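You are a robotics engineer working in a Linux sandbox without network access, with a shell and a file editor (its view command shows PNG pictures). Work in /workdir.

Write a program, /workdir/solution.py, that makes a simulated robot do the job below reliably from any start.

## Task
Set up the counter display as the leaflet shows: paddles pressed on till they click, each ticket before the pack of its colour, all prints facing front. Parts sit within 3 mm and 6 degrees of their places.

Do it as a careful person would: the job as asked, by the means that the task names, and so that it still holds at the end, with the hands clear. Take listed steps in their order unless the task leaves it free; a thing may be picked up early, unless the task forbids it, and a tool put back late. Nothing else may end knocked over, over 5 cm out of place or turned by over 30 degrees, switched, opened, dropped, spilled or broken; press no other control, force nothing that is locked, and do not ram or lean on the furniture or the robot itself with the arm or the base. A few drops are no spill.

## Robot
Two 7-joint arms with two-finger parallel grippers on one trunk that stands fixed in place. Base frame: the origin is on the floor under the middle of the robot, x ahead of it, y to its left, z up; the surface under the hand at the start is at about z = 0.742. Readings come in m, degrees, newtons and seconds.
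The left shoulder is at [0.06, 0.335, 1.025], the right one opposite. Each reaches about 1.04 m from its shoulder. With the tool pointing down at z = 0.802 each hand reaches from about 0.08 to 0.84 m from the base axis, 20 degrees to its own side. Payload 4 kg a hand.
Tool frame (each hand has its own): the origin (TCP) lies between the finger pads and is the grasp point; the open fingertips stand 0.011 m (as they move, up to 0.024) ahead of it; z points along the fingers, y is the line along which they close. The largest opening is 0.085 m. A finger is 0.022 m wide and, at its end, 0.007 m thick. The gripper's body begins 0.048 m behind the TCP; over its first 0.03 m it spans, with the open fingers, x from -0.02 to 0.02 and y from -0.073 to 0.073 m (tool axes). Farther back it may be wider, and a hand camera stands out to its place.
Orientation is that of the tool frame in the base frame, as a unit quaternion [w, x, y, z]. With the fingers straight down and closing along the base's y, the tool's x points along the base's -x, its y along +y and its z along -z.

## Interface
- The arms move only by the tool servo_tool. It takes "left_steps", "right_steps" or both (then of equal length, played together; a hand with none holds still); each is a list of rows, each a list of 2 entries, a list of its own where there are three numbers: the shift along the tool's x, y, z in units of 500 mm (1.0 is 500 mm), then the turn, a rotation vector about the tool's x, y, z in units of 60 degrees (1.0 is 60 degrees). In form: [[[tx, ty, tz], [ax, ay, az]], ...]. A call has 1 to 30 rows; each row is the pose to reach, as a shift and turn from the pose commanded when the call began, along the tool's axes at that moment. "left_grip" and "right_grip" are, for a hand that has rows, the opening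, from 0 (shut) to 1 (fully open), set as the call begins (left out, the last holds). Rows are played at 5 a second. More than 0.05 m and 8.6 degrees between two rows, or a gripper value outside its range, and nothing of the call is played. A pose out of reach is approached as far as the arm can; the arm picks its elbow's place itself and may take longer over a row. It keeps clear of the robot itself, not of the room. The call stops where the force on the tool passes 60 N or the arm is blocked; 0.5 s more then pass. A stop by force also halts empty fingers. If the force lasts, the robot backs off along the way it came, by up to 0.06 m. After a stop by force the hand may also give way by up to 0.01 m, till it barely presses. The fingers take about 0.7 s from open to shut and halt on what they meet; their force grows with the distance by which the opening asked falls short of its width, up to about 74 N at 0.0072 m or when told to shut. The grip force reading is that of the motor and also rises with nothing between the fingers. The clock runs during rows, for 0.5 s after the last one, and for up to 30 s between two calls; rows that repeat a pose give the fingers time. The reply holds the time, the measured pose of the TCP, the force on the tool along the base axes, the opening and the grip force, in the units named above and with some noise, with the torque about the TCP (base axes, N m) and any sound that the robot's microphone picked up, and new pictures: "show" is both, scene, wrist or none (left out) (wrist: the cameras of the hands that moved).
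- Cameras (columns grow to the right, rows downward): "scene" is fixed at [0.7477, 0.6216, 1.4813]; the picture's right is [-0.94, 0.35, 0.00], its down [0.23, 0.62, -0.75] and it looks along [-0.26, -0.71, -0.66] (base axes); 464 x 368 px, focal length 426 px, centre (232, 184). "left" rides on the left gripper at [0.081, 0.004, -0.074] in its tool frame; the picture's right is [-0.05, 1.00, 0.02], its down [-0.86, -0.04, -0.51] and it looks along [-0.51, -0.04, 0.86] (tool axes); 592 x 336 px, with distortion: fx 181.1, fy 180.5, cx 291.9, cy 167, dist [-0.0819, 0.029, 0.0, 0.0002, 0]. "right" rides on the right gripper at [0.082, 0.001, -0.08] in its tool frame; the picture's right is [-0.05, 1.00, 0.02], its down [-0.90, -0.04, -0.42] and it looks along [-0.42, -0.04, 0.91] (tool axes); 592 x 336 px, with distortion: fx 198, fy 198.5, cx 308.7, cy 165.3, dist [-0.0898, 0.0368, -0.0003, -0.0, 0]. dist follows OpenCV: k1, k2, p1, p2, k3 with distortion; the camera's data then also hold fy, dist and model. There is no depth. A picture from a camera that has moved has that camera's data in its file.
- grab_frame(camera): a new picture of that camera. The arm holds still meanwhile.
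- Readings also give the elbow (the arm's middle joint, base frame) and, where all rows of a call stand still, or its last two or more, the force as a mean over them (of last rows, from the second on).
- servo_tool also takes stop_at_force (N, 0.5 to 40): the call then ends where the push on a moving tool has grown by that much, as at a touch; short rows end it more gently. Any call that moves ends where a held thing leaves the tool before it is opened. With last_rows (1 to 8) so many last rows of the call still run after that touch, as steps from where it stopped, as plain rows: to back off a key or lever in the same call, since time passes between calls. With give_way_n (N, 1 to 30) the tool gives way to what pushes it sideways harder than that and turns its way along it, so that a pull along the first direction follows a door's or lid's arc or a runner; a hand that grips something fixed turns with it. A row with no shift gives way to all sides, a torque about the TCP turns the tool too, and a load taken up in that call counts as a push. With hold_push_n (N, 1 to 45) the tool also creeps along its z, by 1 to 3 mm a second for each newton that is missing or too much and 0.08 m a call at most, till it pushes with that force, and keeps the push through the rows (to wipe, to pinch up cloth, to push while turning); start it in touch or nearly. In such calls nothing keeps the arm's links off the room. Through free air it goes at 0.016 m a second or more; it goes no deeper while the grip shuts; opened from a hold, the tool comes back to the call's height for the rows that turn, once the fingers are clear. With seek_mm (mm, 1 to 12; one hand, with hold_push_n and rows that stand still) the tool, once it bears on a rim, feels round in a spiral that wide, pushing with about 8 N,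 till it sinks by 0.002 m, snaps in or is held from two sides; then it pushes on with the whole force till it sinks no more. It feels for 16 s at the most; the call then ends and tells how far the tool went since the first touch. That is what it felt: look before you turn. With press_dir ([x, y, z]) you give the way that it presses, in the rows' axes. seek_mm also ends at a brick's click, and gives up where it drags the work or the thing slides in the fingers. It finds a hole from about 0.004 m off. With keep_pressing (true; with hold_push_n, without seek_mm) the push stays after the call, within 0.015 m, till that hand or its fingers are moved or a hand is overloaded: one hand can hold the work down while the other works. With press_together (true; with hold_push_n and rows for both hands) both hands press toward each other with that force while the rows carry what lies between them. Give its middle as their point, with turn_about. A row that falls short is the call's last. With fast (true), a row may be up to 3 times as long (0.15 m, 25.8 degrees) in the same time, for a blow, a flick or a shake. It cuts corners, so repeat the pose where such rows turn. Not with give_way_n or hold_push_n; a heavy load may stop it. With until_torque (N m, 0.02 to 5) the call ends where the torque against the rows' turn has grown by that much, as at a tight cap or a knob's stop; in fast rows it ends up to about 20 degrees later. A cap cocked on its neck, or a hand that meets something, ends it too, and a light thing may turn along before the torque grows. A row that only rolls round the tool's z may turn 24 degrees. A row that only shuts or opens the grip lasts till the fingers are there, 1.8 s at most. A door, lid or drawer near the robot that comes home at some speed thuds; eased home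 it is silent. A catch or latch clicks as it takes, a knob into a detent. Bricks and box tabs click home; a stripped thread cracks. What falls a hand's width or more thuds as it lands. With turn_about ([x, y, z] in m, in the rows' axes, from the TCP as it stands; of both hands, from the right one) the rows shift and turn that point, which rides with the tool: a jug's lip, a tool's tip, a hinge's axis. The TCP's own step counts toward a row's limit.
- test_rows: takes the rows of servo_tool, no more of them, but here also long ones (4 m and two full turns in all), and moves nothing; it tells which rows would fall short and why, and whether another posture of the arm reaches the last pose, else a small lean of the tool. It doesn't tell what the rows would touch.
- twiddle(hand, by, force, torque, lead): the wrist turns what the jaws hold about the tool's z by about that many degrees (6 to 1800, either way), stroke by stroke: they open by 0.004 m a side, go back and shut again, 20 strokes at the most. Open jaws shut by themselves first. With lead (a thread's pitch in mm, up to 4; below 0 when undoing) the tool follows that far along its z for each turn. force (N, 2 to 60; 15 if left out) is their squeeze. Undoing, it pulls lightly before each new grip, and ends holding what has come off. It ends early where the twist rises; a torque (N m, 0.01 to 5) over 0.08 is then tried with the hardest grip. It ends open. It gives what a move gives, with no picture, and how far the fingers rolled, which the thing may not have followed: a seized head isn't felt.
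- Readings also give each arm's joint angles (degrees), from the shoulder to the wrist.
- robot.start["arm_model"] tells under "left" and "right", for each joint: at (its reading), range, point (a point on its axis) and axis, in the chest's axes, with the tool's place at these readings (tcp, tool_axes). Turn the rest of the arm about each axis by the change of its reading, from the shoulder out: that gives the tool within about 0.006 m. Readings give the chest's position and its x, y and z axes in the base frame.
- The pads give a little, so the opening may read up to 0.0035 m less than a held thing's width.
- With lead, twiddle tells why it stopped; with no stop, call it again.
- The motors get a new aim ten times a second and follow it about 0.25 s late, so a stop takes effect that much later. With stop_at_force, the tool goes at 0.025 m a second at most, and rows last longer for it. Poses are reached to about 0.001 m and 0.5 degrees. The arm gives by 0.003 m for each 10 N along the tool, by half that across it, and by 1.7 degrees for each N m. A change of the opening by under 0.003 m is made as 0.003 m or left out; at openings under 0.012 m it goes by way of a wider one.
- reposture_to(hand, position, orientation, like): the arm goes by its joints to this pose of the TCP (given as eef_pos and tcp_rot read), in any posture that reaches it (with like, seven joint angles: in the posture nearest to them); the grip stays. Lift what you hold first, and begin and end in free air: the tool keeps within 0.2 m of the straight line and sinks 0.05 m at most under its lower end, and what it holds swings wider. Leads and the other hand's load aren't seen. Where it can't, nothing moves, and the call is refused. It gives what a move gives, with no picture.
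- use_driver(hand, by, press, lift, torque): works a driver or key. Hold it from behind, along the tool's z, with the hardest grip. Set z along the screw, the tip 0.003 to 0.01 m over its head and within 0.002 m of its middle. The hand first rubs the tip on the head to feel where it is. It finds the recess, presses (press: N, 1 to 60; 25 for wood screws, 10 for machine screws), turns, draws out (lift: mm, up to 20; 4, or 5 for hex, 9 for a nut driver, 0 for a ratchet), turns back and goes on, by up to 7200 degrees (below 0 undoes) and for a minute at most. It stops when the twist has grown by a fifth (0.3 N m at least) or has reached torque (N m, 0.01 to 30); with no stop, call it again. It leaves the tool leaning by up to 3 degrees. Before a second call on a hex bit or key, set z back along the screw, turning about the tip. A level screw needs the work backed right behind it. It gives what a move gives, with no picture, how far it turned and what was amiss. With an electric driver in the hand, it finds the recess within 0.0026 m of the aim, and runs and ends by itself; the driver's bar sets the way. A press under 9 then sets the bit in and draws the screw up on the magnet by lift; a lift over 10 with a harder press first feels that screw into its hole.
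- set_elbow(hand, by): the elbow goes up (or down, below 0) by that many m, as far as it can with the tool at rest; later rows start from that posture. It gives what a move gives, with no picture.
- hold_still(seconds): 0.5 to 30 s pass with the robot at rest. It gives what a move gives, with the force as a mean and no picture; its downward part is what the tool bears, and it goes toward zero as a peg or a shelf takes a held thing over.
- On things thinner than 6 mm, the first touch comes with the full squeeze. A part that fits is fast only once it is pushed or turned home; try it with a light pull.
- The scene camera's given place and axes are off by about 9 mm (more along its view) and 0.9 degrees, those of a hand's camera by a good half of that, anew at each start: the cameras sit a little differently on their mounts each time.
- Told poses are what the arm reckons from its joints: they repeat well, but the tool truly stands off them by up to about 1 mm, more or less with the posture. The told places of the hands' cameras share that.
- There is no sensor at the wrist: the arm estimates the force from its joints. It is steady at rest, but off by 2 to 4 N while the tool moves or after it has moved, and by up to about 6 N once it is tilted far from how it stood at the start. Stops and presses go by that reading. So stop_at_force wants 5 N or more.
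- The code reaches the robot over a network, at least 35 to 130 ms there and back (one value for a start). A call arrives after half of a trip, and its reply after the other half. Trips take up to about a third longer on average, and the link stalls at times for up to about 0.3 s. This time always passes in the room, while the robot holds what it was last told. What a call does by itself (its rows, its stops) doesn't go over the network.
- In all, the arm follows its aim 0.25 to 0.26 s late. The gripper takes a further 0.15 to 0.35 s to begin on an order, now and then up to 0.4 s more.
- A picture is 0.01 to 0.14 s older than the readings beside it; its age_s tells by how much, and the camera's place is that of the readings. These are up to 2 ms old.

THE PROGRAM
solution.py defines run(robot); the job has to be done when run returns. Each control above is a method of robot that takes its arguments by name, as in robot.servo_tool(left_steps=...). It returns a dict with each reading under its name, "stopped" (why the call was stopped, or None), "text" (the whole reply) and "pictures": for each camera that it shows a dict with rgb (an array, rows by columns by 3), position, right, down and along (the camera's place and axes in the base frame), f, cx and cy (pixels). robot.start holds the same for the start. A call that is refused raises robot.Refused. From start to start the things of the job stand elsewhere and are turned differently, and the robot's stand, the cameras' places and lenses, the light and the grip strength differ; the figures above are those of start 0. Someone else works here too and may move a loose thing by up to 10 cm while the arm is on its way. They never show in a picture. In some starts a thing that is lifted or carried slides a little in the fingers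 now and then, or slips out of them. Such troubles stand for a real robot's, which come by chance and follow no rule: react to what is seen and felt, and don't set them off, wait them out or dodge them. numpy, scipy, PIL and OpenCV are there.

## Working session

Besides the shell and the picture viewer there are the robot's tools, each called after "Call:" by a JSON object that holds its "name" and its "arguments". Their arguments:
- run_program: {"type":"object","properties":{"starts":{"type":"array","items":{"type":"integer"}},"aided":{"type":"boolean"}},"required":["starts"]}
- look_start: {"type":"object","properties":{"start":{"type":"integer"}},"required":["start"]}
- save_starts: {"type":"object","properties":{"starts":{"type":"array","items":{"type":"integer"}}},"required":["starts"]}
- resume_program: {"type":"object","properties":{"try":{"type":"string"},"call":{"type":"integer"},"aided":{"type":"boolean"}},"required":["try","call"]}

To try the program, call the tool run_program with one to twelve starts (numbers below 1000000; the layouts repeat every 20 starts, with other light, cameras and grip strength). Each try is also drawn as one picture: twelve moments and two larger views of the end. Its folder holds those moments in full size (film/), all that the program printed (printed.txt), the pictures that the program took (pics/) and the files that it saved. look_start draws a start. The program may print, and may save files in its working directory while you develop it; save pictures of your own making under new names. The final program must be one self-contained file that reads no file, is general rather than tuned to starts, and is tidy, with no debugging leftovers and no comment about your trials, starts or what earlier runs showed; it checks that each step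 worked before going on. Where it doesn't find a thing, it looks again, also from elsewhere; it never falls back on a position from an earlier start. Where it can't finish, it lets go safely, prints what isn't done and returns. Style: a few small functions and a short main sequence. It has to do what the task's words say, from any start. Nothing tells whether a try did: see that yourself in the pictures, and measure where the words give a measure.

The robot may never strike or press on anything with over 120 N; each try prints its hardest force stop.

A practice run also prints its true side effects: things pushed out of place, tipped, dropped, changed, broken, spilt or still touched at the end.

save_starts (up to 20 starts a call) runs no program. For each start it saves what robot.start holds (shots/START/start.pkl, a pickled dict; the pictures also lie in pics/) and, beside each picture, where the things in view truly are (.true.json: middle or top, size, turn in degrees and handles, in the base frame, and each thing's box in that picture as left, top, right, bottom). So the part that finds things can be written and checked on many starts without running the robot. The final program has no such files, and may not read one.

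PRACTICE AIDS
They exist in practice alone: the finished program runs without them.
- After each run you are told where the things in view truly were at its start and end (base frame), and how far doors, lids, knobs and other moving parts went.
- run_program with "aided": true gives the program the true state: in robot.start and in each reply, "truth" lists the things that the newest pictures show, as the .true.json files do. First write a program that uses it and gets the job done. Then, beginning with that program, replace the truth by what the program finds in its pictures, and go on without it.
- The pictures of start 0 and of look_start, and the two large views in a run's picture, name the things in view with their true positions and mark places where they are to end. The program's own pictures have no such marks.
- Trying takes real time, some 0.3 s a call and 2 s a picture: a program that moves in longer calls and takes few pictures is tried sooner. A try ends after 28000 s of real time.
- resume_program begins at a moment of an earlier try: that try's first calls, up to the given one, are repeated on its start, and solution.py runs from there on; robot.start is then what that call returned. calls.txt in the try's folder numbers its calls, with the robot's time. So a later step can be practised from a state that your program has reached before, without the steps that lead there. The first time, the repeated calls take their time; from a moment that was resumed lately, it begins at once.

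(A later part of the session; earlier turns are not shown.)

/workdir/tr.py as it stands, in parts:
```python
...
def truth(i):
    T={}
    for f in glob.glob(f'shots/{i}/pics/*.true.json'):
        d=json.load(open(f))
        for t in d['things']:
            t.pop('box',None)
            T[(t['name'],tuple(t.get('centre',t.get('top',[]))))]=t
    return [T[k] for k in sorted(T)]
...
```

```bash
cd /workdir && cat src/i_plan.py src/j_handle.py src/xdev.py; cat rp.py ed.py dev.py
```

```text
# ---------------------------------------------------------------- choosing a grasp

STAND_OFF = shift(z=-0.045)


@dataclass
class Grasp:
    cost: float = np.inf
    part: Part = None
    arm: Arm = None
    hold: np.ndarray = None     # the tool's pose in the part's frame
    width: float = 0
    opening: float = 0
    goal: np.ndarray = None     # where the part is to go, in the base's frame


def holds(part):
    """Ways to hold a part: (dislike, tool pose in the part's frame, width)."""
    for (axis, point, width, dislike), depth, tilt, flip in itertools.product(
            part.kind.grips, (6, 1), range(-180, 180, 15), (0, 180)):
        width *= part.shape.scale
        hold = (shift(*np.multiply(point, part.shape.scale)) @ turn("z", flip + 90 * (axis == "x")) @ turn("y", tilt)
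                @ DOWN @ shift(z=depth * MM - fingertip(width)))
        yield dislike + (6 - depth) / 5, hold, width


def cramp(tools, opening, bodies, floor):
    """A cost for the hand's nearness to the bodies and to the floor at these poses."""
    hand = [body for tool in tools for body in hand_bodies(tool, opening)]
    room = min(clearance(hand, bodies, 0.012), lowest(hand) - floor)
    return np.inf if room < 0.0005 else 0.008 / room - 0.008 / 0.012


def best_grasp(bench, part, goals):
    """The easiest way to take the part from where it is to one of the goals."""
    options, best, bodies = [], Grasp(), bench.bodies(part)
    for (dislike, hold, width), goal in itertools.product(holds(part), goals):
        leans = np.arccos([-(place @ hold)[2, 2].clip(-1, 1) for place in (part.place, goal)]) / DEG
        if leans.max() < 80:
            options.append((dislike + (leans / 30) @ (leans / 30), hold, width, goal))
    floor = lowest([(part.shape, part.place)])
    for dislike, hold, width, goal in sorted(options, key=lambda option: option[0]):
        if dislike >= best.cost:
            break
        take, put = part.place @ hold, bench.base @ goal @ hold
        stations = take, take @ STAND_OFF, shift(z=0.03) @ take, put, shift(z=part.kind.guide * MM + 0.03) @ put
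        strain = {arm: sum(arm.posture(tool)[0] for tool in stations) / 2.5 for arm in bench.arms}
        arm = min(strain, key=strain.get)
        if dislike + strain[arm] < best.cost and clearance(hand_bodies(hold, width + 0.004), [(part.shape, np.eye(4))]) > 0:
            tight = {spare: cramp(stations[:3], width + spare, bodies, floor) + 0.012 / spare - 0.6
                     for spare in (0.006, 0.009, 0.013, 0.02) if width + spare <= FULL_OPENING}
            spare = min(tight, key=tight.get, default=None)
            cost = (dislike + strain[arm] + tight.get(spare, np.inf)
                    + cramp([put, put @ STAND_OFF], width + 0.008, bodies, bench.table))
            if cost < best.cost:
                best = Grasp(cost, part, arm, hold, width, width + spare, goal)
    return best


def stopovers(bench, part):
    """Free spots on the deck and behind the base where the part can be stood upright for a new grasp."""
    spots = [(x, -22, 0) for x in (0, -80, 80)] + [(x, 135, -DECK_HEIGHT) for x in (0, -100, 100)]
    for spot in spots:
        goals = [shift(*np.multiply(spot, bench.scale)) @ resting(part.shape, turn("z", yaw)) for yaw in range(0, 360, 30)]
        yield [goal for goal in goals if clearance([(part.shape, shift(z=0.004) @ bench.base @ goal)],
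                                                   bench.bodies(part), 0.003) >= 0.003]


def choose_grasp(bench, parts, seat):
    """The best grasp that takes one of the parts to the seat, or failing that to a stopover."""
    seats = [seat, seat @ turn("z", 180)] if parts[0].kind is FENCE else [seat]
    best = min((best_grasp(bench, part, seats) for part in parts), key=lambda grasp: grasp.cost)
    for part in parts:
        for goals in stopovers(bench, part) if best.cost > 12 and part.kind is not SIGN else ():
            grasp = best_grasp(bench, part, goals)
            if grasp.cost + 4 < best.cost:
                return grasp
    if best.part is None:
        raise Trouble(f"there is no way to grasp the {parts[0].kind.name}")
    return best


def take_watch(bench, arm, place):
    """Bring the other hand's camera to where it sees the face of the held part at this pose."""
    watcher, shape, options = bench.other(arm), arm.part.shape, []
    points = apply(place, shape.points[shape.points[:, 2] < 0.06][::3])
    blockers = bench.bodies() + hand_bodies(arm.tool, arm.gap)
    for yaw, pitch, distance in itertools.product(range(0, 360, 15), (20, 40), (0.24, 0.29, 0.35)):
        tool = watcher.gaze(points.mean(0), yaw, distance, pitch, 0.1)
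        awkward, eye = watcher.posture(tool)[0], (tool @ watcher.mount)[:3, 3]
        if awkward < np.inf:
            hidden = np.any([body.hides(apply(inv(at), eye), apply(inv(at), points)) for body, at in blockers], 0).mean()
            aslant = 1 - abs(unit(eye - points.mean(0)) @ place[:3, 1])
            away = max(0, (points[0, 1] - eye[1]) * watcher.outward)
            options.append((awkward + 5 * hidden + 5 * aslant + 12 * distance + 10 * away, tool))
    for _, tool in sorted(options, key=lambda option: option[0]):
        if bench.is_free(watcher, tool, 0.03) and bench.route(watcher, tool):
            log('watch %.2f' % _, apply(inv(place), (tool @ watcher.mount)[:3, 3]) * 1000)  # DEV
            return bench.travel(watcher, tool)
    raise Trouble("the other hand finds no place to watch from")


# ---------------------------------------------------------------- handling the parts

def misfit(shape, a, b):
    """How far apart the shape's corners are at two poses."""
    return norm(apply(a, shape.corners) - apply(b, shape.corners), axis=1).max()


def register(bench, view, blockers):
    """Shift a view by the small error that the base shows it to have; returns that shift."""
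    middle = shift(*view.tool[:3, 3])

    def offset(x):
        return middle @ twist(x) @ inv(middle)

    x, support = fit([(view, bench.base_shape, blockers)], lambda x: [inv(offset(x) @ view.camera) @ bench.base],
                     [0.0015] * 3 + [0.002] * 3, (4, 3, 2, 1.5))
    log('   register', view.arm.side[0], '%.2f' % support, x[:3] * 1000, x[3:] / DEG)  # DEV
    view.told, view.tool = offset(x) @ view.told, offset(x) @ view.tool
    return support


def look_with_both(bench, arm, part, place):
    """Views from both hands, made to agree on the base, and the part's pose that they show near this one."""
    views = [arm.look(), bench.other(arm).look()]
    hand = hand_bodies(arm.tool, arm.gap)
    for view in views:
        register(bench, view, bench.bodies(part)[1:] + hand + [(part.shape, place)])
    blockers = bench.bodies(part) + hand
    place, support = refine(views, part.shape, place, (4, 2, 4, 2, 5, 2), (6, 4, 3, 2, 1.5), blockers)
    return views, place, support, likeness(views, part, place, blockers)


def pick(bench, grasp):
    arm, part = grasp.arm, grasp.part
    bench.park(bench.other(arm))
    arm.grip(grasp.opening)
    bench.travel(arm, part.place @ grasp.hold @ STAND_OFF)
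    view, blockers = arm.look(), bench.bodies(part)
    place, support = refine([view], part.shape, part.place, (1.5, 1.5, 0.3, 0.5, 0.2, 1.5), (5, 4, 3, 2, 1.5), blockers)
    like = likeness([view], part, place, blockers)
    log('pregrasp %.2f %.2f' % (support, like), (inv(part.place) @ place)[:3, 3] * 1000, rotvec(inv(part.place) @ place) / DEG, where(part, place))  # DEV
    if support * like < 0.25 or misfit(part.shape, place, part.place) > 0.006:
        part.place = None
        raise Trouble(f"the {part.kind.name} has been moved")
    part.place = place
    arm.move(place @ grasp.hold @ shift(z=-0.03))
    if arm.move(place @ grasp.hold, 0.025, stop_at_force=8)["stopped"]:
        arm.move(arm.aim @ STAND_OFF)
        part.place = None
        raise Trouble(f"the fingers met something beside the {part.kind.name}")
    arm.grip(grasp.width - part.kind.squeeze)
    arm.part, arm.held, part.place = part, inv(grasp.hold), None
    arm.move(shift(z=0.03) @ arm.aim, 0.05)


def align(bench, arm, target):
    """Correct the hand's pose until both cameras see the held part at the target."""
    for _ in range(4):
        views, place, support, like = look_with_both(bench, arm, arm.part, arm.tool @ arm.held)
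        held = inv(views[0].tool) @ place
        log('align %.2f %.2f' % (support, like), 'slid', (inv(arm.held) @ held)[:3, 3] * 1000, rotvec(inv(arm.held) @ held) / DEG, 'off %.1f' % (misfit(arm.part.shape, place, target) * 1000), where(arm.part, place))  # DEV
        if support * like < 0.2:
            raise Trouble(f"the {arm.part.kind.name} is not in the hand")
        arm.held = held
        arm.aim_error = inv(arm.tool) @ arm.aim
        corrected = target @ inv(place) @ arm.aim
        if misfit(arm.part.shape, place, target) < 0.0012:
            return arm.move(corrected)
        arm.move(corrected, 0.05)


def let_go(arm, place):
    arm.part.place, arm.part.last_seen = place, arm.tool[:3, 3]
    arm.grip(max(arm.gap, 0.003) + 0.01)
    arm.part = None
    arm.move(arm.aim @ STAND_OFF, 0.06)


def put(bench, grasp):
    arm, part, goal = grasp.arm, grasp.part, bench.base @ grasp.goal
    height = part.kind.guide * bench.scale + 0.004
    bench.travel(arm, shift(z=height + 0.022) @ goal @ inv(arm.held))
    take_watch(bench, arm, shift(z=height) @ goal)
    for _ in range(3):
        align(bench, arm, shift(z=height) @ goal)
        above, start = arm.aim, arm.tool[2, 3]
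        arm.move(shift(z=-height - 0.001) @ above, 0.012, stop_at_force=7)
        if part.kind is PADDLE and norm(grasp.goal[:3, :3] - np.eye(3)) < 0.01:
            arm.follow([arm.aim] * 10, hold_push_n=42, seek_mm=2, press_dir=(-arm.aim[2, :3]).tolist())
        short = arm.tool[2, 3] - start + height
        log('short %.1f' % (short * 1000))  # DEV
        if short < 0.002:
            break
        arm.move(shift(z=0.005) @ above, 0.04)
    let_go(arm, goal)
    views, part.place, support, like = look_with_both(bench, arm, part, goal)
    sure = face_up(bench, part, views)
    log('VERIFY %.2f %.2f %.2f' % (support, like, sure), (inv(goal) @ part.place)[:3, 3] * 1000, rotvec(inv(goal) @ part.place) / DEG, where(part, goal))  # DEV
    if support * like < 0.2:
        part.place = None


def fill(bench, kind, seat):
    for _ in range(3):
        parts = [part for part in bench.parts if part.kind is kind and part.seat is None]
        try:
            if all(part.place is None for part in parts):
                search(bench, parts[0])
            grasp = choose_grasp(bench, [part for part in parts if part.place is not None], seat)
            log('==== PLAN', kind.name, grasp.arm.side, '%.1f' % grasp.cost, grasp.hold[:3, 3] * 1000, grasp.hold[:3, 2], 'open %.0f' % (grasp.opening * 1000), 'goal', grasp.goal[:3, 3] * 1000, heading(grasp.goal))  # DEV
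            pick(bench, grasp)
            put(bench, grasp)
            part = grasp.part
            if part.place is not None and norm(apply(part.place, part.shape.middle) - apply(bench.base @ seat, part.shape.middle)) < 0.003:
                part.seat = seat
                return True
        except Trouble as trouble:
            log('TROUBLE', trouble)  # DEV
            print(trouble)
            if any(arm.part for arm in bench.arms):
                return False
    return False


def run(robot):
    bench = Bench(robot)
    hook(bench)  # DEV
    for step in get_ready(bench):
        for kind, seat in step:
            if not fill(bench, kind, seat):
                return print("not done:", kind.name)
    for arm in bench.arms:
        bench.park(arm)

import pickle,time,os
np.set_printoptions(precision=1,suppress=True,linewidth=250)
DEV={'calls':0,'truth':[],'views':[]}
def log(*a): open('log.txt','a').write('%d '%DEV['calls']+' '.join(' '.join(map(str,a)).split()).replace('[ ','[')+'\n')
def extra(r):
    keys=[k.replace('_',' ') for k in r]+list(r)
    return ' | '.join(l for l in r['text'].splitlines() if 'joints allow' not in l and not l.startswith(('left_','right_','clock','chest','truth')))[:300]
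def where(part,place=None):
    place=part.place if place is None else place;c=apply(place,part.shape.middle)
    T=[t for t in DEV['truth'] if part.kind.name.split()[-1] in t['name'] and 'board' not in t['name'] and 'centre' in t]
    if not T: return 'at %s %.0f'%(c*1000,heading(place))
    t=min(T,key=lambda t:norm(c-t['centre']))
    return 'TRUE-this %s yaw %.0f tilt %s'%((t['centre']-c)*1000,(t['yaw']+90*(part.kind is DIVIDER)-heading(place)+180)%360-180,t['tilt'])
class Spy:
    def __init__(s,r): s.r=r;s.start=r.start;s.Refused=r.Refused
    def __getattr__(s,n):
        def f(**k):
            r=getattr(s.r,n)(**k);DEV['calls']+=1
            if n=='grab_frame' and r.get('truth'): DEV['truth']=r['truth']
            return r
        return f
def hook(bench):
    bench.robot=Spy(bench.robot);DEV['bench']=bench
    for a in bench.arms: a.robot=bench.robot
    ol=Arm.look
    def look(s):
        v=ol(s);b=bench
        with open('views.pkl','ab') as f: pickle.dump(dict(call=DEV['calls'],side=s.side,lens={k:x for k,x in v.lens.items() if k!='rgb'},base=b.base,scale=b.scale,leaflet=b.leaflet,parts=[(p.kind.name,p.place,p.seat,p.last_seen) for p in b.parts],arms={a.side:dict(tool=a.tool,aim=a.aim,gap=a.gap,elbow=a.elbow,joints=a.joints,mount=a.mount,mount_error=a.mount_error,grey=a.grey,held=a.held,part=a.part and b.parts.index(a.part)) for a in b.arms},truth=DEV['truth']),f)
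        return v
    Arm.look=look
"""replay: R=Run('009_start9'); b=R.bench(call); v=R.view(call,b)"""
from dev import *
import os
class Run:
    def __init__(s,name):
        s.dir='/workdir/runs/'+name;s.rec={}
        with open(s.dir+'/views.pkl','rb') as f:
            while True:
                try: r=pickle.load(f);s.rec[r['call']]=r
                except EOFError: break
        pics=sorted((int(os.path.basename(p).split('_')[0]),p) for p in glob.glob(s.dir+'/pics/*.png') if not os.path.basename(p).startswith('000'))
        s.pic=dict(zip(sorted(s.rec),[p for _,p in pics][-len(s.rec):]))
    def bench(s,call):
        r=s.rec[call];b=Bench(types.SimpleNamespace(start=pickle.load(open('/workdir/shots/0/start.pkl','rb'))))
        b.base,b.scale,b.leaflet=r['base'],r['scale'],r['leaflet'];order=('orange','green','blue');b.base_shape=Shape(base_solids(order),b.scale)
        kinds={k.name:k for st in steps(order) for k,_ in st}
        for name,place,seat,last in r['parts']:
            k=kinds[name];p=Part(k,Shape(k.solids,b.scale),-1 if k.prints else 1);p.place,p.seat,p.last_seen=place,seat,last;b.parts.append(p)
        for a in b.arms:
            a.__dict__.update(r['arms'][a.side]);a.part=None if a.part is None else b.parts[a.part]
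        return b
    def view(s,call,b):
        r=s.rec[call];a=b.arms[r['side']=='right'];keep=a.tool,a.gap;a.tool,a.gap=r['arms'][a.side]['tool'],r['arms'][a.side]['gap']
        v=View(a,{**r['lens'],'rgb':cv2.imread(s.pic[call])[...,::-1]});a.tool,a.gap=keep;v.call=call;v.truth=r['truth'];return v
    def raw(s,call,z=1):
        im=cv2.resize(cv2.imread(s.pic[call])[::-1,::-1],None,fx=z,fy=z,interpolation=cv2.INTER_CUBIC if z>1 else cv2.INTER_AREA);im=(255*(im/255)**.8).astype('u1');cv2.putText(im,f'{s.dir.split("start")[1]}:{call}',(3,14),0,.5,(0,255,255),1);return im
if __name__=='__main__':
    ims=[];z=float(sys.argv[1]);cols=int(sys.argv[2])
    for a in sys.argv[3:]:
        if '_' in a: R=Run(a)
        elif '-' in a: lo,hi=map(int,a.split('-'));ims+=[R.raw(c,z) for c in R.rec if lo<=c<=hi]
        else: ims.append(R.raw(int(a),z))
    show(ims,cols)
def sub(f,a,b):
    f='/workdir/src/'+f;s=open(f).read();assert s.count(a)==1,(f,a,s.count(a));open(f,'w').write(s.replace(a,b))
def cut(f,a,b,new):
    f='/workdir/src/'+f;s=open(f).read();i=s.index(a);j=s.index(b,i+1) if b else len(s);open(f,'w').write(s[:i]+new+s[j:])
import glob,pickle,types,sys,time
exec(''.join(open(f).read() for f in sorted(glob.glob('/workdir/src/[a-w]_*.py'))))
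np.set_printoptions(precision=2,suppress=True,linewidth=170)
class FA:
    def __init__(s,side): s.side=side;s.mount_error=np.eye(4)
def loadv(run,names,arms):
    out=[]
    for n in names:
        r=pickle.load(open(f'/workdir/runs/{run}/{n}.pkl','rb'));side,p=list(r['pictures'].items())[0]
        a=arms.setdefault(side,FA(side))
        a.tool=pose(r[side+'_eef_pos'],Rotation.from_quat(r[side+'_tcp_rot'],scalar_first=True).as_matrix());a.gap=r[side+'_finger_gap']
        v=View(a,p);v.name=n;v.reply=r;out.append(v)
    return out
def overlay(view,items,z=3,crop=True,size=None,pad=12):
    """items: (shape, relative)"""
    px=[view.pixels(apply(rel,sh.points[view.edges(sh,rel,[])])) for sh,rel in items]
    al=np.vstack(px) if px else np.zeros((0,2));im=(255*(np.asarray(view.lens['rgb'])[...,::-1]/255)**.75).astype('u1')
    lo=np.array([0,0]);hi=np.array(im.shape[1::-1])
    if crop and len(al): lo=np.maximum(al.min(0)-pad,0).astype(int);hi=np.minimum(al.max(0)+pad,hi).astype(int)
    if size: z=min(size[0]/(hi-lo)[0],size[1]/(hi-lo)[1])
    W,H=size or ((hi-lo)*z).astype(int)
    im=cv2.warpAffine(im,np.array([[z,0,-lo[0]*z],[0,z,-lo[1]*z]],float),(int(W),int(H)),flags=cv2.INTER_CUBIC)
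    for k,p in enumerate(px):
        for q in (p-lo)*z: cv2.circle(im,tuple((q*16).astype(int).tolist()),14,[(0,0,255),(0,255,0),(255,0,255),(255,255,0)][k%4],-1,cv2.LINE_AA,4)
    return np.ascontiguousarray(im[::-1,::-1])
def show(ims,cols=2,name='m'):
    H=max(i.shape[0] for i in ims);W=max(i.shape[1] for i in ims)
    ims=[cv2.copyMakeBorder(i if i.ndim==3 else cv2.merge([i]*3),0,H-i.shape[0],0,W-i.shape[1],0) for i in ims]
    while len(ims)%cols: ims.append(ims[0]*0)
    cv2.imwrite(f'/workdir/pics/{name}.png',np.vstack([np.hstack(ims[k:k+cols]) for k in range(0,len(ims),cols)]))
def fitdims(make,D,sights,places,spread,reaches,fixed=(),sd=3.,scale=MM):
    """sights: list of views; places(x)-> relative poses; D dims dict (mm)"""
    spread=np.asarray(spread,float);x=np.zeros(len(spread));keys=[k for k in D if k not in fixed];D=dict(D)
    for reach in reaches:
        sol=make(types.SimpleNamespace(**D));sh=Shape(sol,scale,1.5*MM)
        own=np.argmin([np.abs((sh.points@p[:,:3].T+p[:,3]).max(-1))+sum(np.min(np.abs(sh.points@p[:,:3].T+p[:,3])+norm(n[:,None]-p[:,:3],axis=2),1) for n in(sh.one,sh.two)) for p in sh.planes],0)
        B=[]
        for i,s in enumerate(sh.solids):
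            pts=sh.points[own==i];tg=unit(sh.tangents[own==i]);d=s[None]-pts[:,None];t=(d*tg[:,None]).sum(2);off=norm(d-t[...,None]*tg[:,None],axis=2)
            ab=np.argsort(off,1)[:,:2];r=np.arange(len(pts));ta,tb=t[r,ab[:,0]],t[r,ab[:,1]];W=np.zeros((len(pts),len(s)));W[r,ab[:,0]]=tb/(tb-ta+1e-12);W[r,ab[:,1]]=-ta/(tb-ta+1e-12);B.append(W)
        dP=np.zeros((len(keys),len(sh.points),3))
        for j,k in enumerate(keys):
            s2=make(types.SimpleNamespace(**{**D,k:D[k]+.01}))
            for i in range(len(sol)): dP[j,own==i]=B[i]@((np.asarray(s2[i])-np.asarray(sol[i]))*100*scale)
        now=np.array(places(x));rates=np.array([np.array(places(x+s))-now for s in np.diag(spread)*1e-3])*1e3;rows=[]
        for k,v in enumerate(sights):
            idx=v.edges(sh,now[k],getattr(v,'block',[]));px,n,*f=v.match(sh,now[k],idx,reach);P=apply(now[k],sh.points[idx])
            pull=((v.pixels(P+1e-5*np.eye(3)[:,None])-px)*n).sum(2).T*1e5
            lever=pull[:,:,None]*np.c_[sh.points[idx],np.ones(len(idx))][:,None]
            rows.append((np.c_[lever.reshape(-1,12)@rates[:,k,:3].reshape(-1,12).T,np.einsum('ni,jni->nj',pull@now[k][:3,:3],dP[:,idx])*sd],*f))
        J,o,st,ln=map(np.concatenate,zip(*rows));tr=np.minimum(ln/3,1)*np.minimum(st/25,1);step=np.zeros(J.shape[1])
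        for w in np.geomspace(reach/2,max(.3,reach/8),5):
            W=tr/(w*w+(o-J@step)**2);H=(J.T*W)@J+4*np.eye(len(step));step=np.linalg.solve(H,J.T@(W*o)-4*np.r_[x/spread,np.zeros(len(keys))])
        x=x+step[:len(x)]*spread
        for j,k in enumerate(keys): D[k]+=step[len(x)+j]*sd
        res=abs(o-J@step)
    print('median',np.median(res[st>15]).round(3),'support',np.mean((res<.7)&(st>0)).round(2))
    print({k:round(float(v),2) for k,v in D.items()})
    return x,D,Shape(make(types.SimpleNamespace(**D)),scale)
from tr import truth
def log(*a): pass
def loadd(f):
    d=pickle.load(open(f,'rb'));arms={s:FA(s) for s in('left','right')};V=[]
    for s in arms: arms[s].mount_error=d['me'][s];arms[s].grey=np.full(3,110,'f4')
    for side,lens,tool,*g in d['views']:
        a=arms[side];a.tool=tool;a.gap=g[0] if g else .085;V.append(View(a,lens))
    teeth=apply(d['base'],d['scale']*box(range(-96,97,32),(-53.7,63.1),[15.4]))
    for a in arms.values(): a.grey=np.float32(np.nanmedian(np.vstack([v.values(v.rgb,teeth) for v in V[:10] if v.arm is a]),0)/TOOTH_COLOUR)
    return types.SimpleNamespace(base=d['base'],scale=d['scale'],V=V,arms=arms,n=int(f.split('start')[1].split('/')[0]),raw=d)
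def datas(pat='../cal/000'): return sorted(glob.glob(f'/workdir/runs/{pat}_start*/data.pkl'),key=lambda f:int(f.split('start')[1].split('/')[0]))
NAMES={'cell pack':('pack','orange'),'tea light pack':('pack','green'),'night bulb pack':('pack','blue'),'orange ticket':('ticket','orange'),'green ticket':('ticket','green'),'blue ticket':('ticket','blue'),'header sign':('sign','red'),'divider':('divider','white'),'front fence':('fence','white'),'paddle':('paddle','yellow')}
def solids_of(kind,col): return kind_of(kind,col).solids
def kind_of(kind,col): return pack(col) if kind=='pack' else ticket(col) if kind=='ticket' else dict(sign=SIGN,divider=DIVIDER,fence=FENCE,paddle=PADDLE)[kind]
def true_parts(n,scale):
    out=[]
    for t in truth(n):
        if t['name'] in NAMES:
            k,c=NAMES[t['name']];sh=Shape(solids_of(k,c),scale)
            T=shift(*t['centre'])@turn('z',t['yaw']+90*(k=='divider'))@shift(*-sh.middle)
            out.append(types.SimpleNamespace(kind=k,colour=c,shape=sh,T=T,t=t,c=np.array(t['centre'])))
    return out
def true_scale(n):
    lo,hi=0,9
    for t in truth(n):
        nom={'front fence':(240,4,36),'header sign':(220,8,162),'divider':(4,128,56),'divider board':(260,260)}.get(t['name'],())
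        for a,b in zip(t['size'],nom): lo=max(lo,(a-.0005)/b);hi=min(hi,(a+.0005)/b)
    return (lo+hi)/2
```

View /workdir/start0/pics/000_scene.png

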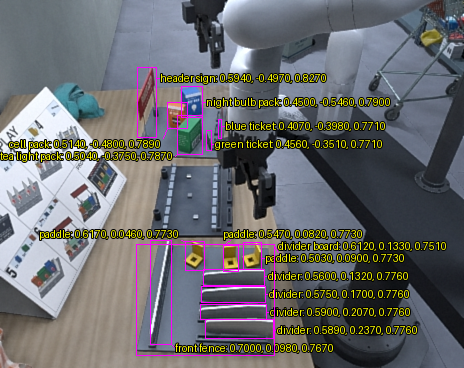

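```bash
cd /workdir && ls runs; ls runs/009_start0; sed -n '/PLAN/,$p' runs/009_start0/log.txt | cut -c1-230 | head -40; cat tr.py; python - <<'E'
from tr import truth
for t in truth(0): print(t)
E
```

```text
002_start1
004_start0
005_start0
006_start0
007_start5
007_start6
008_start1
008_start10
008_start11
008_start13
008_start14
008_start16
008_start17
008_start18
008_start2
008_start4
008_start7
008_start9
009_start0
009_start9
calls.txt
film
film.png
log.txt
pics
printed.txt
solution.py
views.pkl
94 ==== PLAN divider right 0.0 [-0. 0. 55.5] [0. 0. -1.] open 24 goal [-106.7 4.5 0. ] 90.0
95 r 1 t 185.6 [712.7 -199.1 1043.4] e [0.2 -0.2 0.6] 0.2 F [3.7 0.7 0.3] gap 23.6 0.0 [7 28 -13 81 25 40 149] right joints allow a turn about the tool's z of: [360.0, -40.0]
96 r 20 t 190.2 [589.5 51.4 996.5] e [-0.3 0.2 0.1] 0.2 F [0.4 0. -0.8] gap 24.0 0.0 [45 46 19 48 -10 80 -7] right joints allow a turn about the tool's z of: [180.0, -200.0]
97 r 6 t 192.0 [552.9 125.6 981.9] e [-0.1 -0.6 -0.6] 0.3 F [2.3 0.6 2.5] gap 24.0 0.1 [47 58 24 26 -20 98 -59] right joints allow a turn about the tool's z of: [120.0, -240.0]
98 r 8 t 194.2 [558.4 131.5 850.3] e [-0.4 -0.1 -0.2] 0.1 F [3.5 0.3 0.9] gap 24.0 0.0 [50 62 24 42 -22 78 -56] right joints allow a turn about the tool's z of: [130.0, -250.0]
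99 pregrasp 0.94 0.58 [-0.3 0.1 0. ] [-0.3 0. -0.2] TRUE-this [0.2 -0.2 -0.7] yaw 0 tilt 0
100 r 2 t 195.3 [559.1 131.3 836.2] e [0.1 0.1 0.6] 0.1 F [1. 0.3 0.1] gap 24.0 0.1 [50 62 24 44 -22 76 -56] right joints allow a turn about the tool's z of: [130.0, -250.0]
101 r 8 t 197.4 [559.6 131.1 805.5] e [0.2 -0.6 -0.1] 0.1 F [1.3 1.5 -0.1] gap 24.0 0.0 [50 64 23 46 -22 72 -55] right joints allow a turn about the tool's z of: [130.0, -250.0]
102 r 1 t 199.1 [559.6 131.1 805.7] e [0.2 -0.6 0.1] 0.1 F [1.2 1.5 -0.1] gap 3.6 69.2 [50 64 23 46 -22 72 -55] right joints allow a turn about the tool's z of: [130.0, -250.0]
103 r 5 t 200.6 [559.2 131.6 835.6] e [-0.2 -0.1 0. ] 0.1 F [2.7 -0.2 -3. ] gap 3.6 69.4 [50 62 23 44 -21 76 -56] right joints allow a turn about the tool's z of: [130.0, -250.0]
104 r 10 t 203.3 [544.9 117.6 1013.3] e [0.4 -0.3 -0.6] 0.1 F [0.3 0.1 -1. ] gap 3.6 69.1 [47 55 23 25 -20 100 -60] right joints allow a turn about the tool's z of: [120.0, -240.0]
105 r 20 t 207.8 [592.4 -28.8 1013.5] e [0.6 -0.3 -0.1] 0.3 F [0.3 0.8 -0.3] gap 3.6 69.6 [28 45 -4 45 2 90 106] right joints allow a turn about the tool's z of: [300.0, -80.0]
106 r 3 t 209.0 [599.2 -51.1 1013.1] e [0.3 -0.6 -0.4] 0.3 F [1.8 0. 0.8] gap 3.6 69.3 [25 44 -6 47 4 89 130] right joints allow a turn about the tool's z of: [330.0, -50.0]
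107 r 10 t 211.6 [599. -50.8 849.5] e [0.1 -0.3 -0.3] 0.3 F [0.9 0.6 -1.8] gap 3.6 69.3 [24 50 -6 65 5 65 130] right joints allow a turn about the tool's z of: [340.0, -70.0]
107 watch 3.17 [50. 229.6 81.2]
108 l 14 t 215.8 [666.1 54.5 987.9] e [0.3 0.1 0.3] 0.2 F [1. 1.4 0.1] gap 85.0 0.1 [0 72 -68 20 22 101 -85] left joints allow a turn about the tool's z of: [260.0, -90.0]
109 l 8 t 218.0 [666. 54.2 849.8] e [0.2 -0.2 -0.4] 0.2 F [1.3 0.4 1. ] gap 85.0 0.2 [-6 80 -67 36 25 85 -81] left joints allow a turn about the tool's z of: [260.0, -100.0]
111 register r 0.00 [0. 0. 0.] [0. 0. 0.]
111 register l 0.77 [-0.6 -0.7 0.1] [0.1 -0. 0. ]
111 align 0.83 0.31 slid [0.5 -1.2 0.1] [-1. -0.2 -0.9] off 22.3 TRUE-this [-0.1 0.6 0.3] yaw 1 tilt 0
112 r 4 t 219.7 [598.5 -50. 827.7] e [-0.1 -0.1 -0.3] 0.2 F [0.9 0. 0.1] gap 3.6 68.8 [24 52 -7 67 5 61 131] right joints allow a turn about the tool's z of: [340.0, -70.0]
114 register r 0.00 [0. 0. 0.] [0. 0. 0.]
114 register l 0.79 [-0.5 -0.5 0.2] [0. 0. 0.]
114 align 0.80 0.24 slid [1. 1.5 0.2] [0.8 -1. -0.5] off 2.1 TRUE-this [-0.6 0.6 -0.1] yaw 1 tilt 1
114 TROUBLE the divider is not in the hand
import json,glob,pickle,os
def truth(i):
    T={}
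    for f in glob.glob(f'shots/{i}/pics/*.true.json'):
        d=json.load(open(f))
        for t in d['things']:
            t.pop('box',None)
            T[(t['name'],tuple(t.get('centre',t.get('top',[]))))]=t
    return [T[k] for k in sorted(T)]
def start(i): return pickle.load(open(f'shots/{i}/start.pkl','rb'))
def allstarts(): return sorted(int(x) for x in os.listdir('shots'))
{'name': 'blue ticket', 'centre': [0.407, -0.398, 0.771], 'size': [0.044, 0.003, 0.042], 'yaw': 64.0, 'tilt': 0, 'foot_top_z': [0.75, 0.792]}
{'name': 'cell pack', 'centre': [0.514, -0.48, 0.789], 'size': [0.052, 0.019, 0.078], 'yaw': 143.0, 'tilt': 0, 'foot_top_z': [0.75, 0.828]}
{'name': 'divider', 'centre': [0.56, 0.132, 0.776], 'size': [0.004, 0.122, 0.053], 'yaw': 68.0, 'tilt': 0, 'foot_top_z': [0.75, 0.803]}
{'name': 'divider', 'centre': [0.575, 0.17, 0.776], 'size': [0.004, 0.122, 0.053], 'yaw': 68.0, 'tilt': 0, 'foot_top_z': [0.75, 0.803]}
{'name': 'divider', 'centre': [0.589, 0.237, 0.776], 'size': [0.004, 0.122, 0.053], 'yaw': 65.0, 'tilt': 0, 'foot_top_z': [0.75, 0.803]}
{'name': 'divider', 'centre': [0.59, 0.207, 0.776], 'size': [0.004, 0.122, 0.053], 'yaw': 68.0, 'tilt': 0, 'foot_top_z': [0.75, 0.803]}
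{'name': 'divider board', 'centre': [0.612, 0.133, 0.751], 'size': [0.248, 0.248, 0.017], 'yaw': -112.0, 'tilt': 0, 'foot_top_z': [0.742, 0.759]}
{'name': 'front fence', 'centre': [0.7, 0.098, 0.767], 'size': [0.229, 0.004, 0.034], 'yaw': 68.0, 'tilt': 0, 'foot_top_z': [0.75, 0.784]}
{'name': 'green ticket', 'centre': [0.456, -0.351, 0.771], 'size': [0.044, 0.003, 0.042], 'yaw': 85.0, 'tilt': 0, 'foot_top_z': [0.75, 0.792]}
{'name': 'header sign', 'centre': [0.594, -0.497, 0.827], 'size': [0.21, 0.008, 0.155], 'yaw': -113.0, 'tilt': 0, 'foot_top_z': [0.75, 0.904]}
{'name': 'night bulb pack', 'centre': [0.45, -0.546, 0.79], 'size': [0.052, 0.046, 0.081], 'yaw': -176.0, 'tilt': 0, 'foot_top_z': [0.75, 0.831]}
{'name': 'orange ticket', 'centre': [0.364, -0.496, 0.771], 'size': [0.044, 0.003, 0.042], 'yaw': 75.0, 'tilt': 0, 'foot_top_z': [0.75, 0.792]}
{'name': 'paddle', 'centre': [0.503, 0.09, 0.773], 'size': [0.029, 0.031, 0.048], 'yaw': -92.0, 'tilt': 0, 'foot_top_z': [0.75, 0.797]}
{'name': 'paddle', 'centre': [0.547, 0.082, 0.773], 'size': [0.029, 0.031, 0.048], 'yaw': -12.0, 'tilt': 0, 'foot_top_z': [0.75, 0.797]}
{'name': 'paddle', 'centre': [0.617, 0.046, 0.773], 'size': [0.029, 0.031, 0.048], 'yaw': -53.0, 'tilt': 0, 'foot_top_z': [0.75, 0.797]}
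{'name': 'tea light pack', 'centre': [0.504, -0.375, 0.787], 'size': [0.082, 0.038, 0.074], 'yaw': 48.0, 'tilt': 0, 'foot_top_z': [0.75, 0.824]}
```

```bash
cd /workdir && sed -n '/PLAN/,$p' runs/009_start9/log.txt | sed 's/ \(left\|right\) joints allow.*//' | cut -c1-200 | head -62; cat runs/009_start9/printed.txt | head -30
```

```text
91 ==== PLAN divider left 3.7 [-26.4 0. 54.9] [0.3 0. -1. ] open 13 goal [-103.4 4.3 0. ] 90.0
92 r 20 t 181.2 [436.8 -331.9 1021.5] e [-0.8 -0.4 0.2] 0.2 F [1.8 1. -1.3] gap 85.0 0.1 [-69 31 -99 111 42 65 -17]
93 r 15 t 184.8 [299.7 -499.8 1020.6] e [-0.3 0.2 0.6] 0.2 F [1.6 1. 0.2] gap 85.0 0.2 [-111 13 -87 110 14 70 -71]
94 r 2 t 185.8 [299.8 -500.1 1020.5] e [-0.2 -0.1 0.5] 0.2 F [1.8 1.3 0.1] gap 85.0 0.0 [-111 13 -87 110 14 70 -71]
95 l 1 t 187.3 [300.3 499.5 1020.1] e [0.3 -0.5 0.1] 0.2 F [-0.3 1.2 -1.5] gap 12.0 0.2 [-107 26 -98 110 27 75 -88]
96 l 16 t 191.1 [498.9 242.8 987.5] e [0. -0.3 0. ] 0.2 F [-0.4 1.8 0.3] gap 12.0 0.1 [-19 54 -78 74 48 105 -18]
97 l 8 t 193.2 [498.8 242.6 851.3] e [-0.1 -0.5 -0.1] 0.3 F [0. 1.5 -0.8] gap 12.0 0.0 [-19 64 -72 86 55 90 -24]
98 pregrasp 0.66 0.63 [0.2 0.1 0. ] [0. 0. 0.] TRUE-this [0.7 -0.3 -0.9] yaw -0 tilt 0
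99 l 2 t 194.3 [495.8 245.3 837.6] e [0.3 0.1 0.7] 0.2 F [-0.5 0.3 -1.5] gap 12.0 0.0 [-19 64 -72 87 56 89 -25]
100 l 7 t 196.3 [489.3 249.7 808. ] e [0.2 0.1 0.1] 0.3 F [-1.4 0.6 0.8] gap 12.0 0.1 [-20 66 -70 90 58 86 -27]
101 l 1 t 197.4 [489.3 249.7 808.2] e [0.2 0.1 0.3] 0.2 F [-1.4 0.5 1.1] gap 3.6 17.1 [-20 66 -70 90 58 86 -27]
102 l 5 t 199.0 [489.2 249.7 838.4] e [0.1 0.1 0.5] 0.2 F [-0.7 0.6 -2.1] gap 3.6 17.2 [-20 64 -72 89 56 88 -25]
103 l 10 t 201.6 [489. 249.4 1016.6] e [-0.1 -0.2 0.6] 0.2 F [-0.8 1.6 -0.4] gap 3.6 17.2 [-19 49 -76 73 43 106 -16]
104 l 20 t 206.1 [482.6 38.8 1016.8] e [0.3 -0.2 1. ] 0.3 F [0.8 2.5 -2.3] gap 3.6 17.5 [-3 58 -101 88 73 98 100]
105 l 10 t 208.7 [482. 39.1 851.9] e [-0.3 0.1 0.3] 0.2 F [1.2 0.6 -1.9] gap 3.6 16.8 [-3 71 -90 102 87 86 88]
105 watch 3.94 [137.9 -190.4 82. ]
106 r 12 t 212.9 [558.9 -79.5 987.2] e [0.1 -0.8 0.2] 0.1 F [1.1 0.3 0.8] gap 85.0 0.1 [-16 61 -67 60 13 84 -93]
107 r 8 t 215.8 [559.1 -78.5 850.5] e [0.3 0.2 0.8] 0.1 F [0.5 -0.3 0.4] gap 85.0 0.0 [-17 70 -62 68 18 70 -88]
109 register l 0.00 [0. 0. 0.] [0. 0. 0.]
109 register r 0.73 [0.1 0.2 0.3] [-0.1 0. -0. ]
109 align 0.71 0.32 slid [-1.4 -0.9 -1.8] [-0.8 3.5 -0.2] off 24.2 TRUE-this [-0.1 0.3 -0.9] yaw 1 tilt 4
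110 l 4 t 217.4 [480.8 38.9 830.2] e [0.2 -0.3 0.6] 0.2 F [0.9 1.2 -2. ] gap 3.6 16.7 [-2 72 -87 107 92 85 83]
112 register l 0.00 [0. 0. 0.] [0. 0. 0.]
112 register r 0.74 [0.2 0.1 0.3] [-0.1 0. -0. ]
112 align 0.78 0.31 slid [0.4 -1.6 0.1] [-1.5 0.5 -0.1] off 2.3 TRUE-this [-1.4 1.2 -2.1] yaw 0 tilt 1
113 l 2 t 218.6 [479.2 39.8 829.1] e [-0.1 -0.2 0.3] 0.3 F [1.8 1.3 -1.9] gap 3.6 17.5 [0 72 -86 107 92 86 82]
115 register l 0.00 [0. 0. 0.] [0. 0. 0.]
115 register r 0.75 [0.2 0. 0.4] [-0.1 0. -0. ]
115 align 0.81 0.32 slid [0.3 0.3 0.2] [0.2 -0.2 -0.1] off 0.9 TRUE-this [-1.3 1.4 -1.4] yaw 1 tilt 2
116 l 2 t 219.8 [479.3 39.8 829. ] e [-0.2 0.2 -0.1] 0.4 F [1.5 1.3 -2. ] gap 3.6 17.0 [0 72 -86 106 92 86 82]
117 l 10 t 221.3 [479.9 39.5 826. ] e [0.4 -0.1 16.7] 0.4 F [1.6 1.8 -1.4] gap 3.6 16.4 [0 72 -86 106 92 86 81] stopped in row 5 (left hand): the force on the tool changed by as much as was asked; the
117 short 15.8
118 l 3 t 222.4 [479.2 39.9 834.3] e [-0.3 0.3 0.2] 0.3 F [1.3 1.4 -1.3] gap 3.6 17.0 [-1 71 -87 106 91 86 82]
120 register l 0.00 [0. 0. 0.] [0. 0. 0.]
120 register r 0.75 [0.2 0.1 0.4] [-0.1 0. -0. ]
120 align 0.78 0.38 slid [-0.4 0.3 -0.1] [0.5 0.2 0.1] off 5.0 TRUE-this [-1. 1.3 -1.5] yaw 1 tilt 2
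121 l 2 t 223.7 [479.4 40. 828.9] e [-0.5 0.7 -0.3] 0.2 F [0.3 1.3 -1.6] gap 3.6 17.5 [-1 72 -86 107 92 85 82]
123 register l 0.00 [0. 0. 0.] [0. 0. 0.]
123 register r 0.75 [0.2 0.2 0.4] [-0.1 0. -0. ]
123 align 0.81 0.33 slid [-0. -0.1 0.1] [-0.1 -0.1 0.1] off 0.7 TRUE-this [-1. 1.4 -2.1] yaw 0 tilt 2
124 l 2 t 224.9 [480.1 39. 830. ] e [-0.2 -0. 0.4] 0.2 F [0.1 1. -1.6] gap 3.6 16.5 [-1 71 -86 107 92 85 82]
125 l 10 t 226.5 [480. 38.3 825.1] e [-0.3 -0.7 15.2] 0.3 F [-0.3 1.4 0.8] gap 3.6 17.5 [-1 72 -85 107 92 85 82] stopped in row 5 (left hand): the force on the tool changed by as much as was asked; th
125 short 13.9
126 l 3 t 227.7 [480.4 40.3 833.9] e [0.1 1.3 -0.7] 0.2 F [0.6 0.3 -1.2] gap 3.6 17.0 [-1 71 -86 106 91 85 83]
128 register l 0.00 [0. 0. 0.] [0. 0. 0.]
128 register r 0.74 [0.2 0.1 0.4] [-0.1 0. -0. ]
128 align 0.79 0.34 slid [0.5 -0.4 0.3] [-0.2 -0.5 -0.2] off 5.6 TRUE-this [-1.3 1.5 -1.5] yaw 0 tilt 2
129 l 2 t 228.9 [479.6 39.4 829.7] e [-0.1 0.9 -0.3] 0.5 F [1.6 1.5 -0.4] gap 3.6 17.3 [-1 71 -86 106 91 85 82]
131 register l 0.00 [0. 0. 0.] [0. 0. 0.]
131 register r 0.74 [0.2 0.2 0.4] [-0.1 0. -0. ]
131 align 0.81 0.31 slid [0.2 0.2 0. ] [-0.2 -0.1 0.1] off 0.8 TRUE-this [-1.3 1.8 -1.9] yaw -0 tilt 2
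132 l 2 t 230.1 [479.8 39.4 828.7] e [0.1 0.8 -0.9] 0.7 F [1.3 2. -0.2] gap 3.6 17.5 [0 71 -86 106 90 85 83]
133 l 10 t 231.6 [479.6 39.1 826. ] e [-0.1 0.5 16.2] 0.3 F [0.7 0.9 -0.2] gap 3.6 17.5 [0 71 -85 106 91 85 83] stopped in row 5 (left hand): the force on the tool changed by as much as was asked; the
133 short 16.1
134 l 3 t 232.7 [479.4 39. 834.4] e [-0.3 0.4 -0.2] 0.2 F [0.1 1.7 -1.7] gap 3.6 17.0 [0 70 -86 106 90 85 83]
135 l 1 t 233.9 [479.4 39. 834.3] e [-0.3 0.4 -0.3] 0.2 F [0.1 1.6 -1.5] gap 13.9 0.2 [0 70 -86 106 90 85 83]
136 l 5 t 235.4 [465.6 39.2 877.5] e [0.4 0.3 0.3] 0.2 F [1.5 2.5 -1.8] gap 13.9 0.0 [-1 66 -89 106 85 87 84]
138 register l 0.00 [0. 0. 0.] [0. 0. 0.]
138 register r 0.71 [0.2 0.1 0.4] [-0. 0. -0.]
138 VERIFY 0.45 0.09 0.00 [0.7 -0.1 -1.8] [-0.4 1.7 0.1] TRUE-this [-5.4 -25.2 -9.8] yaw -2 tilt 90
138 ==== PLAN divider left 4.7 [-0. 0. 59.4] [0. 0. -1.] open 10 goal [-103.4 4.3 0. ] 90.0
139 r 8 t 239.0 [558.7 -78.6 987.8] e [-0.1 0.1 0.8] 0.1 F [0.2 1.5 -0.4] gap 85.0 0.0 [-16 60 -65 60 12 84 -92]
the divider is not in the hand
not done: divider
```

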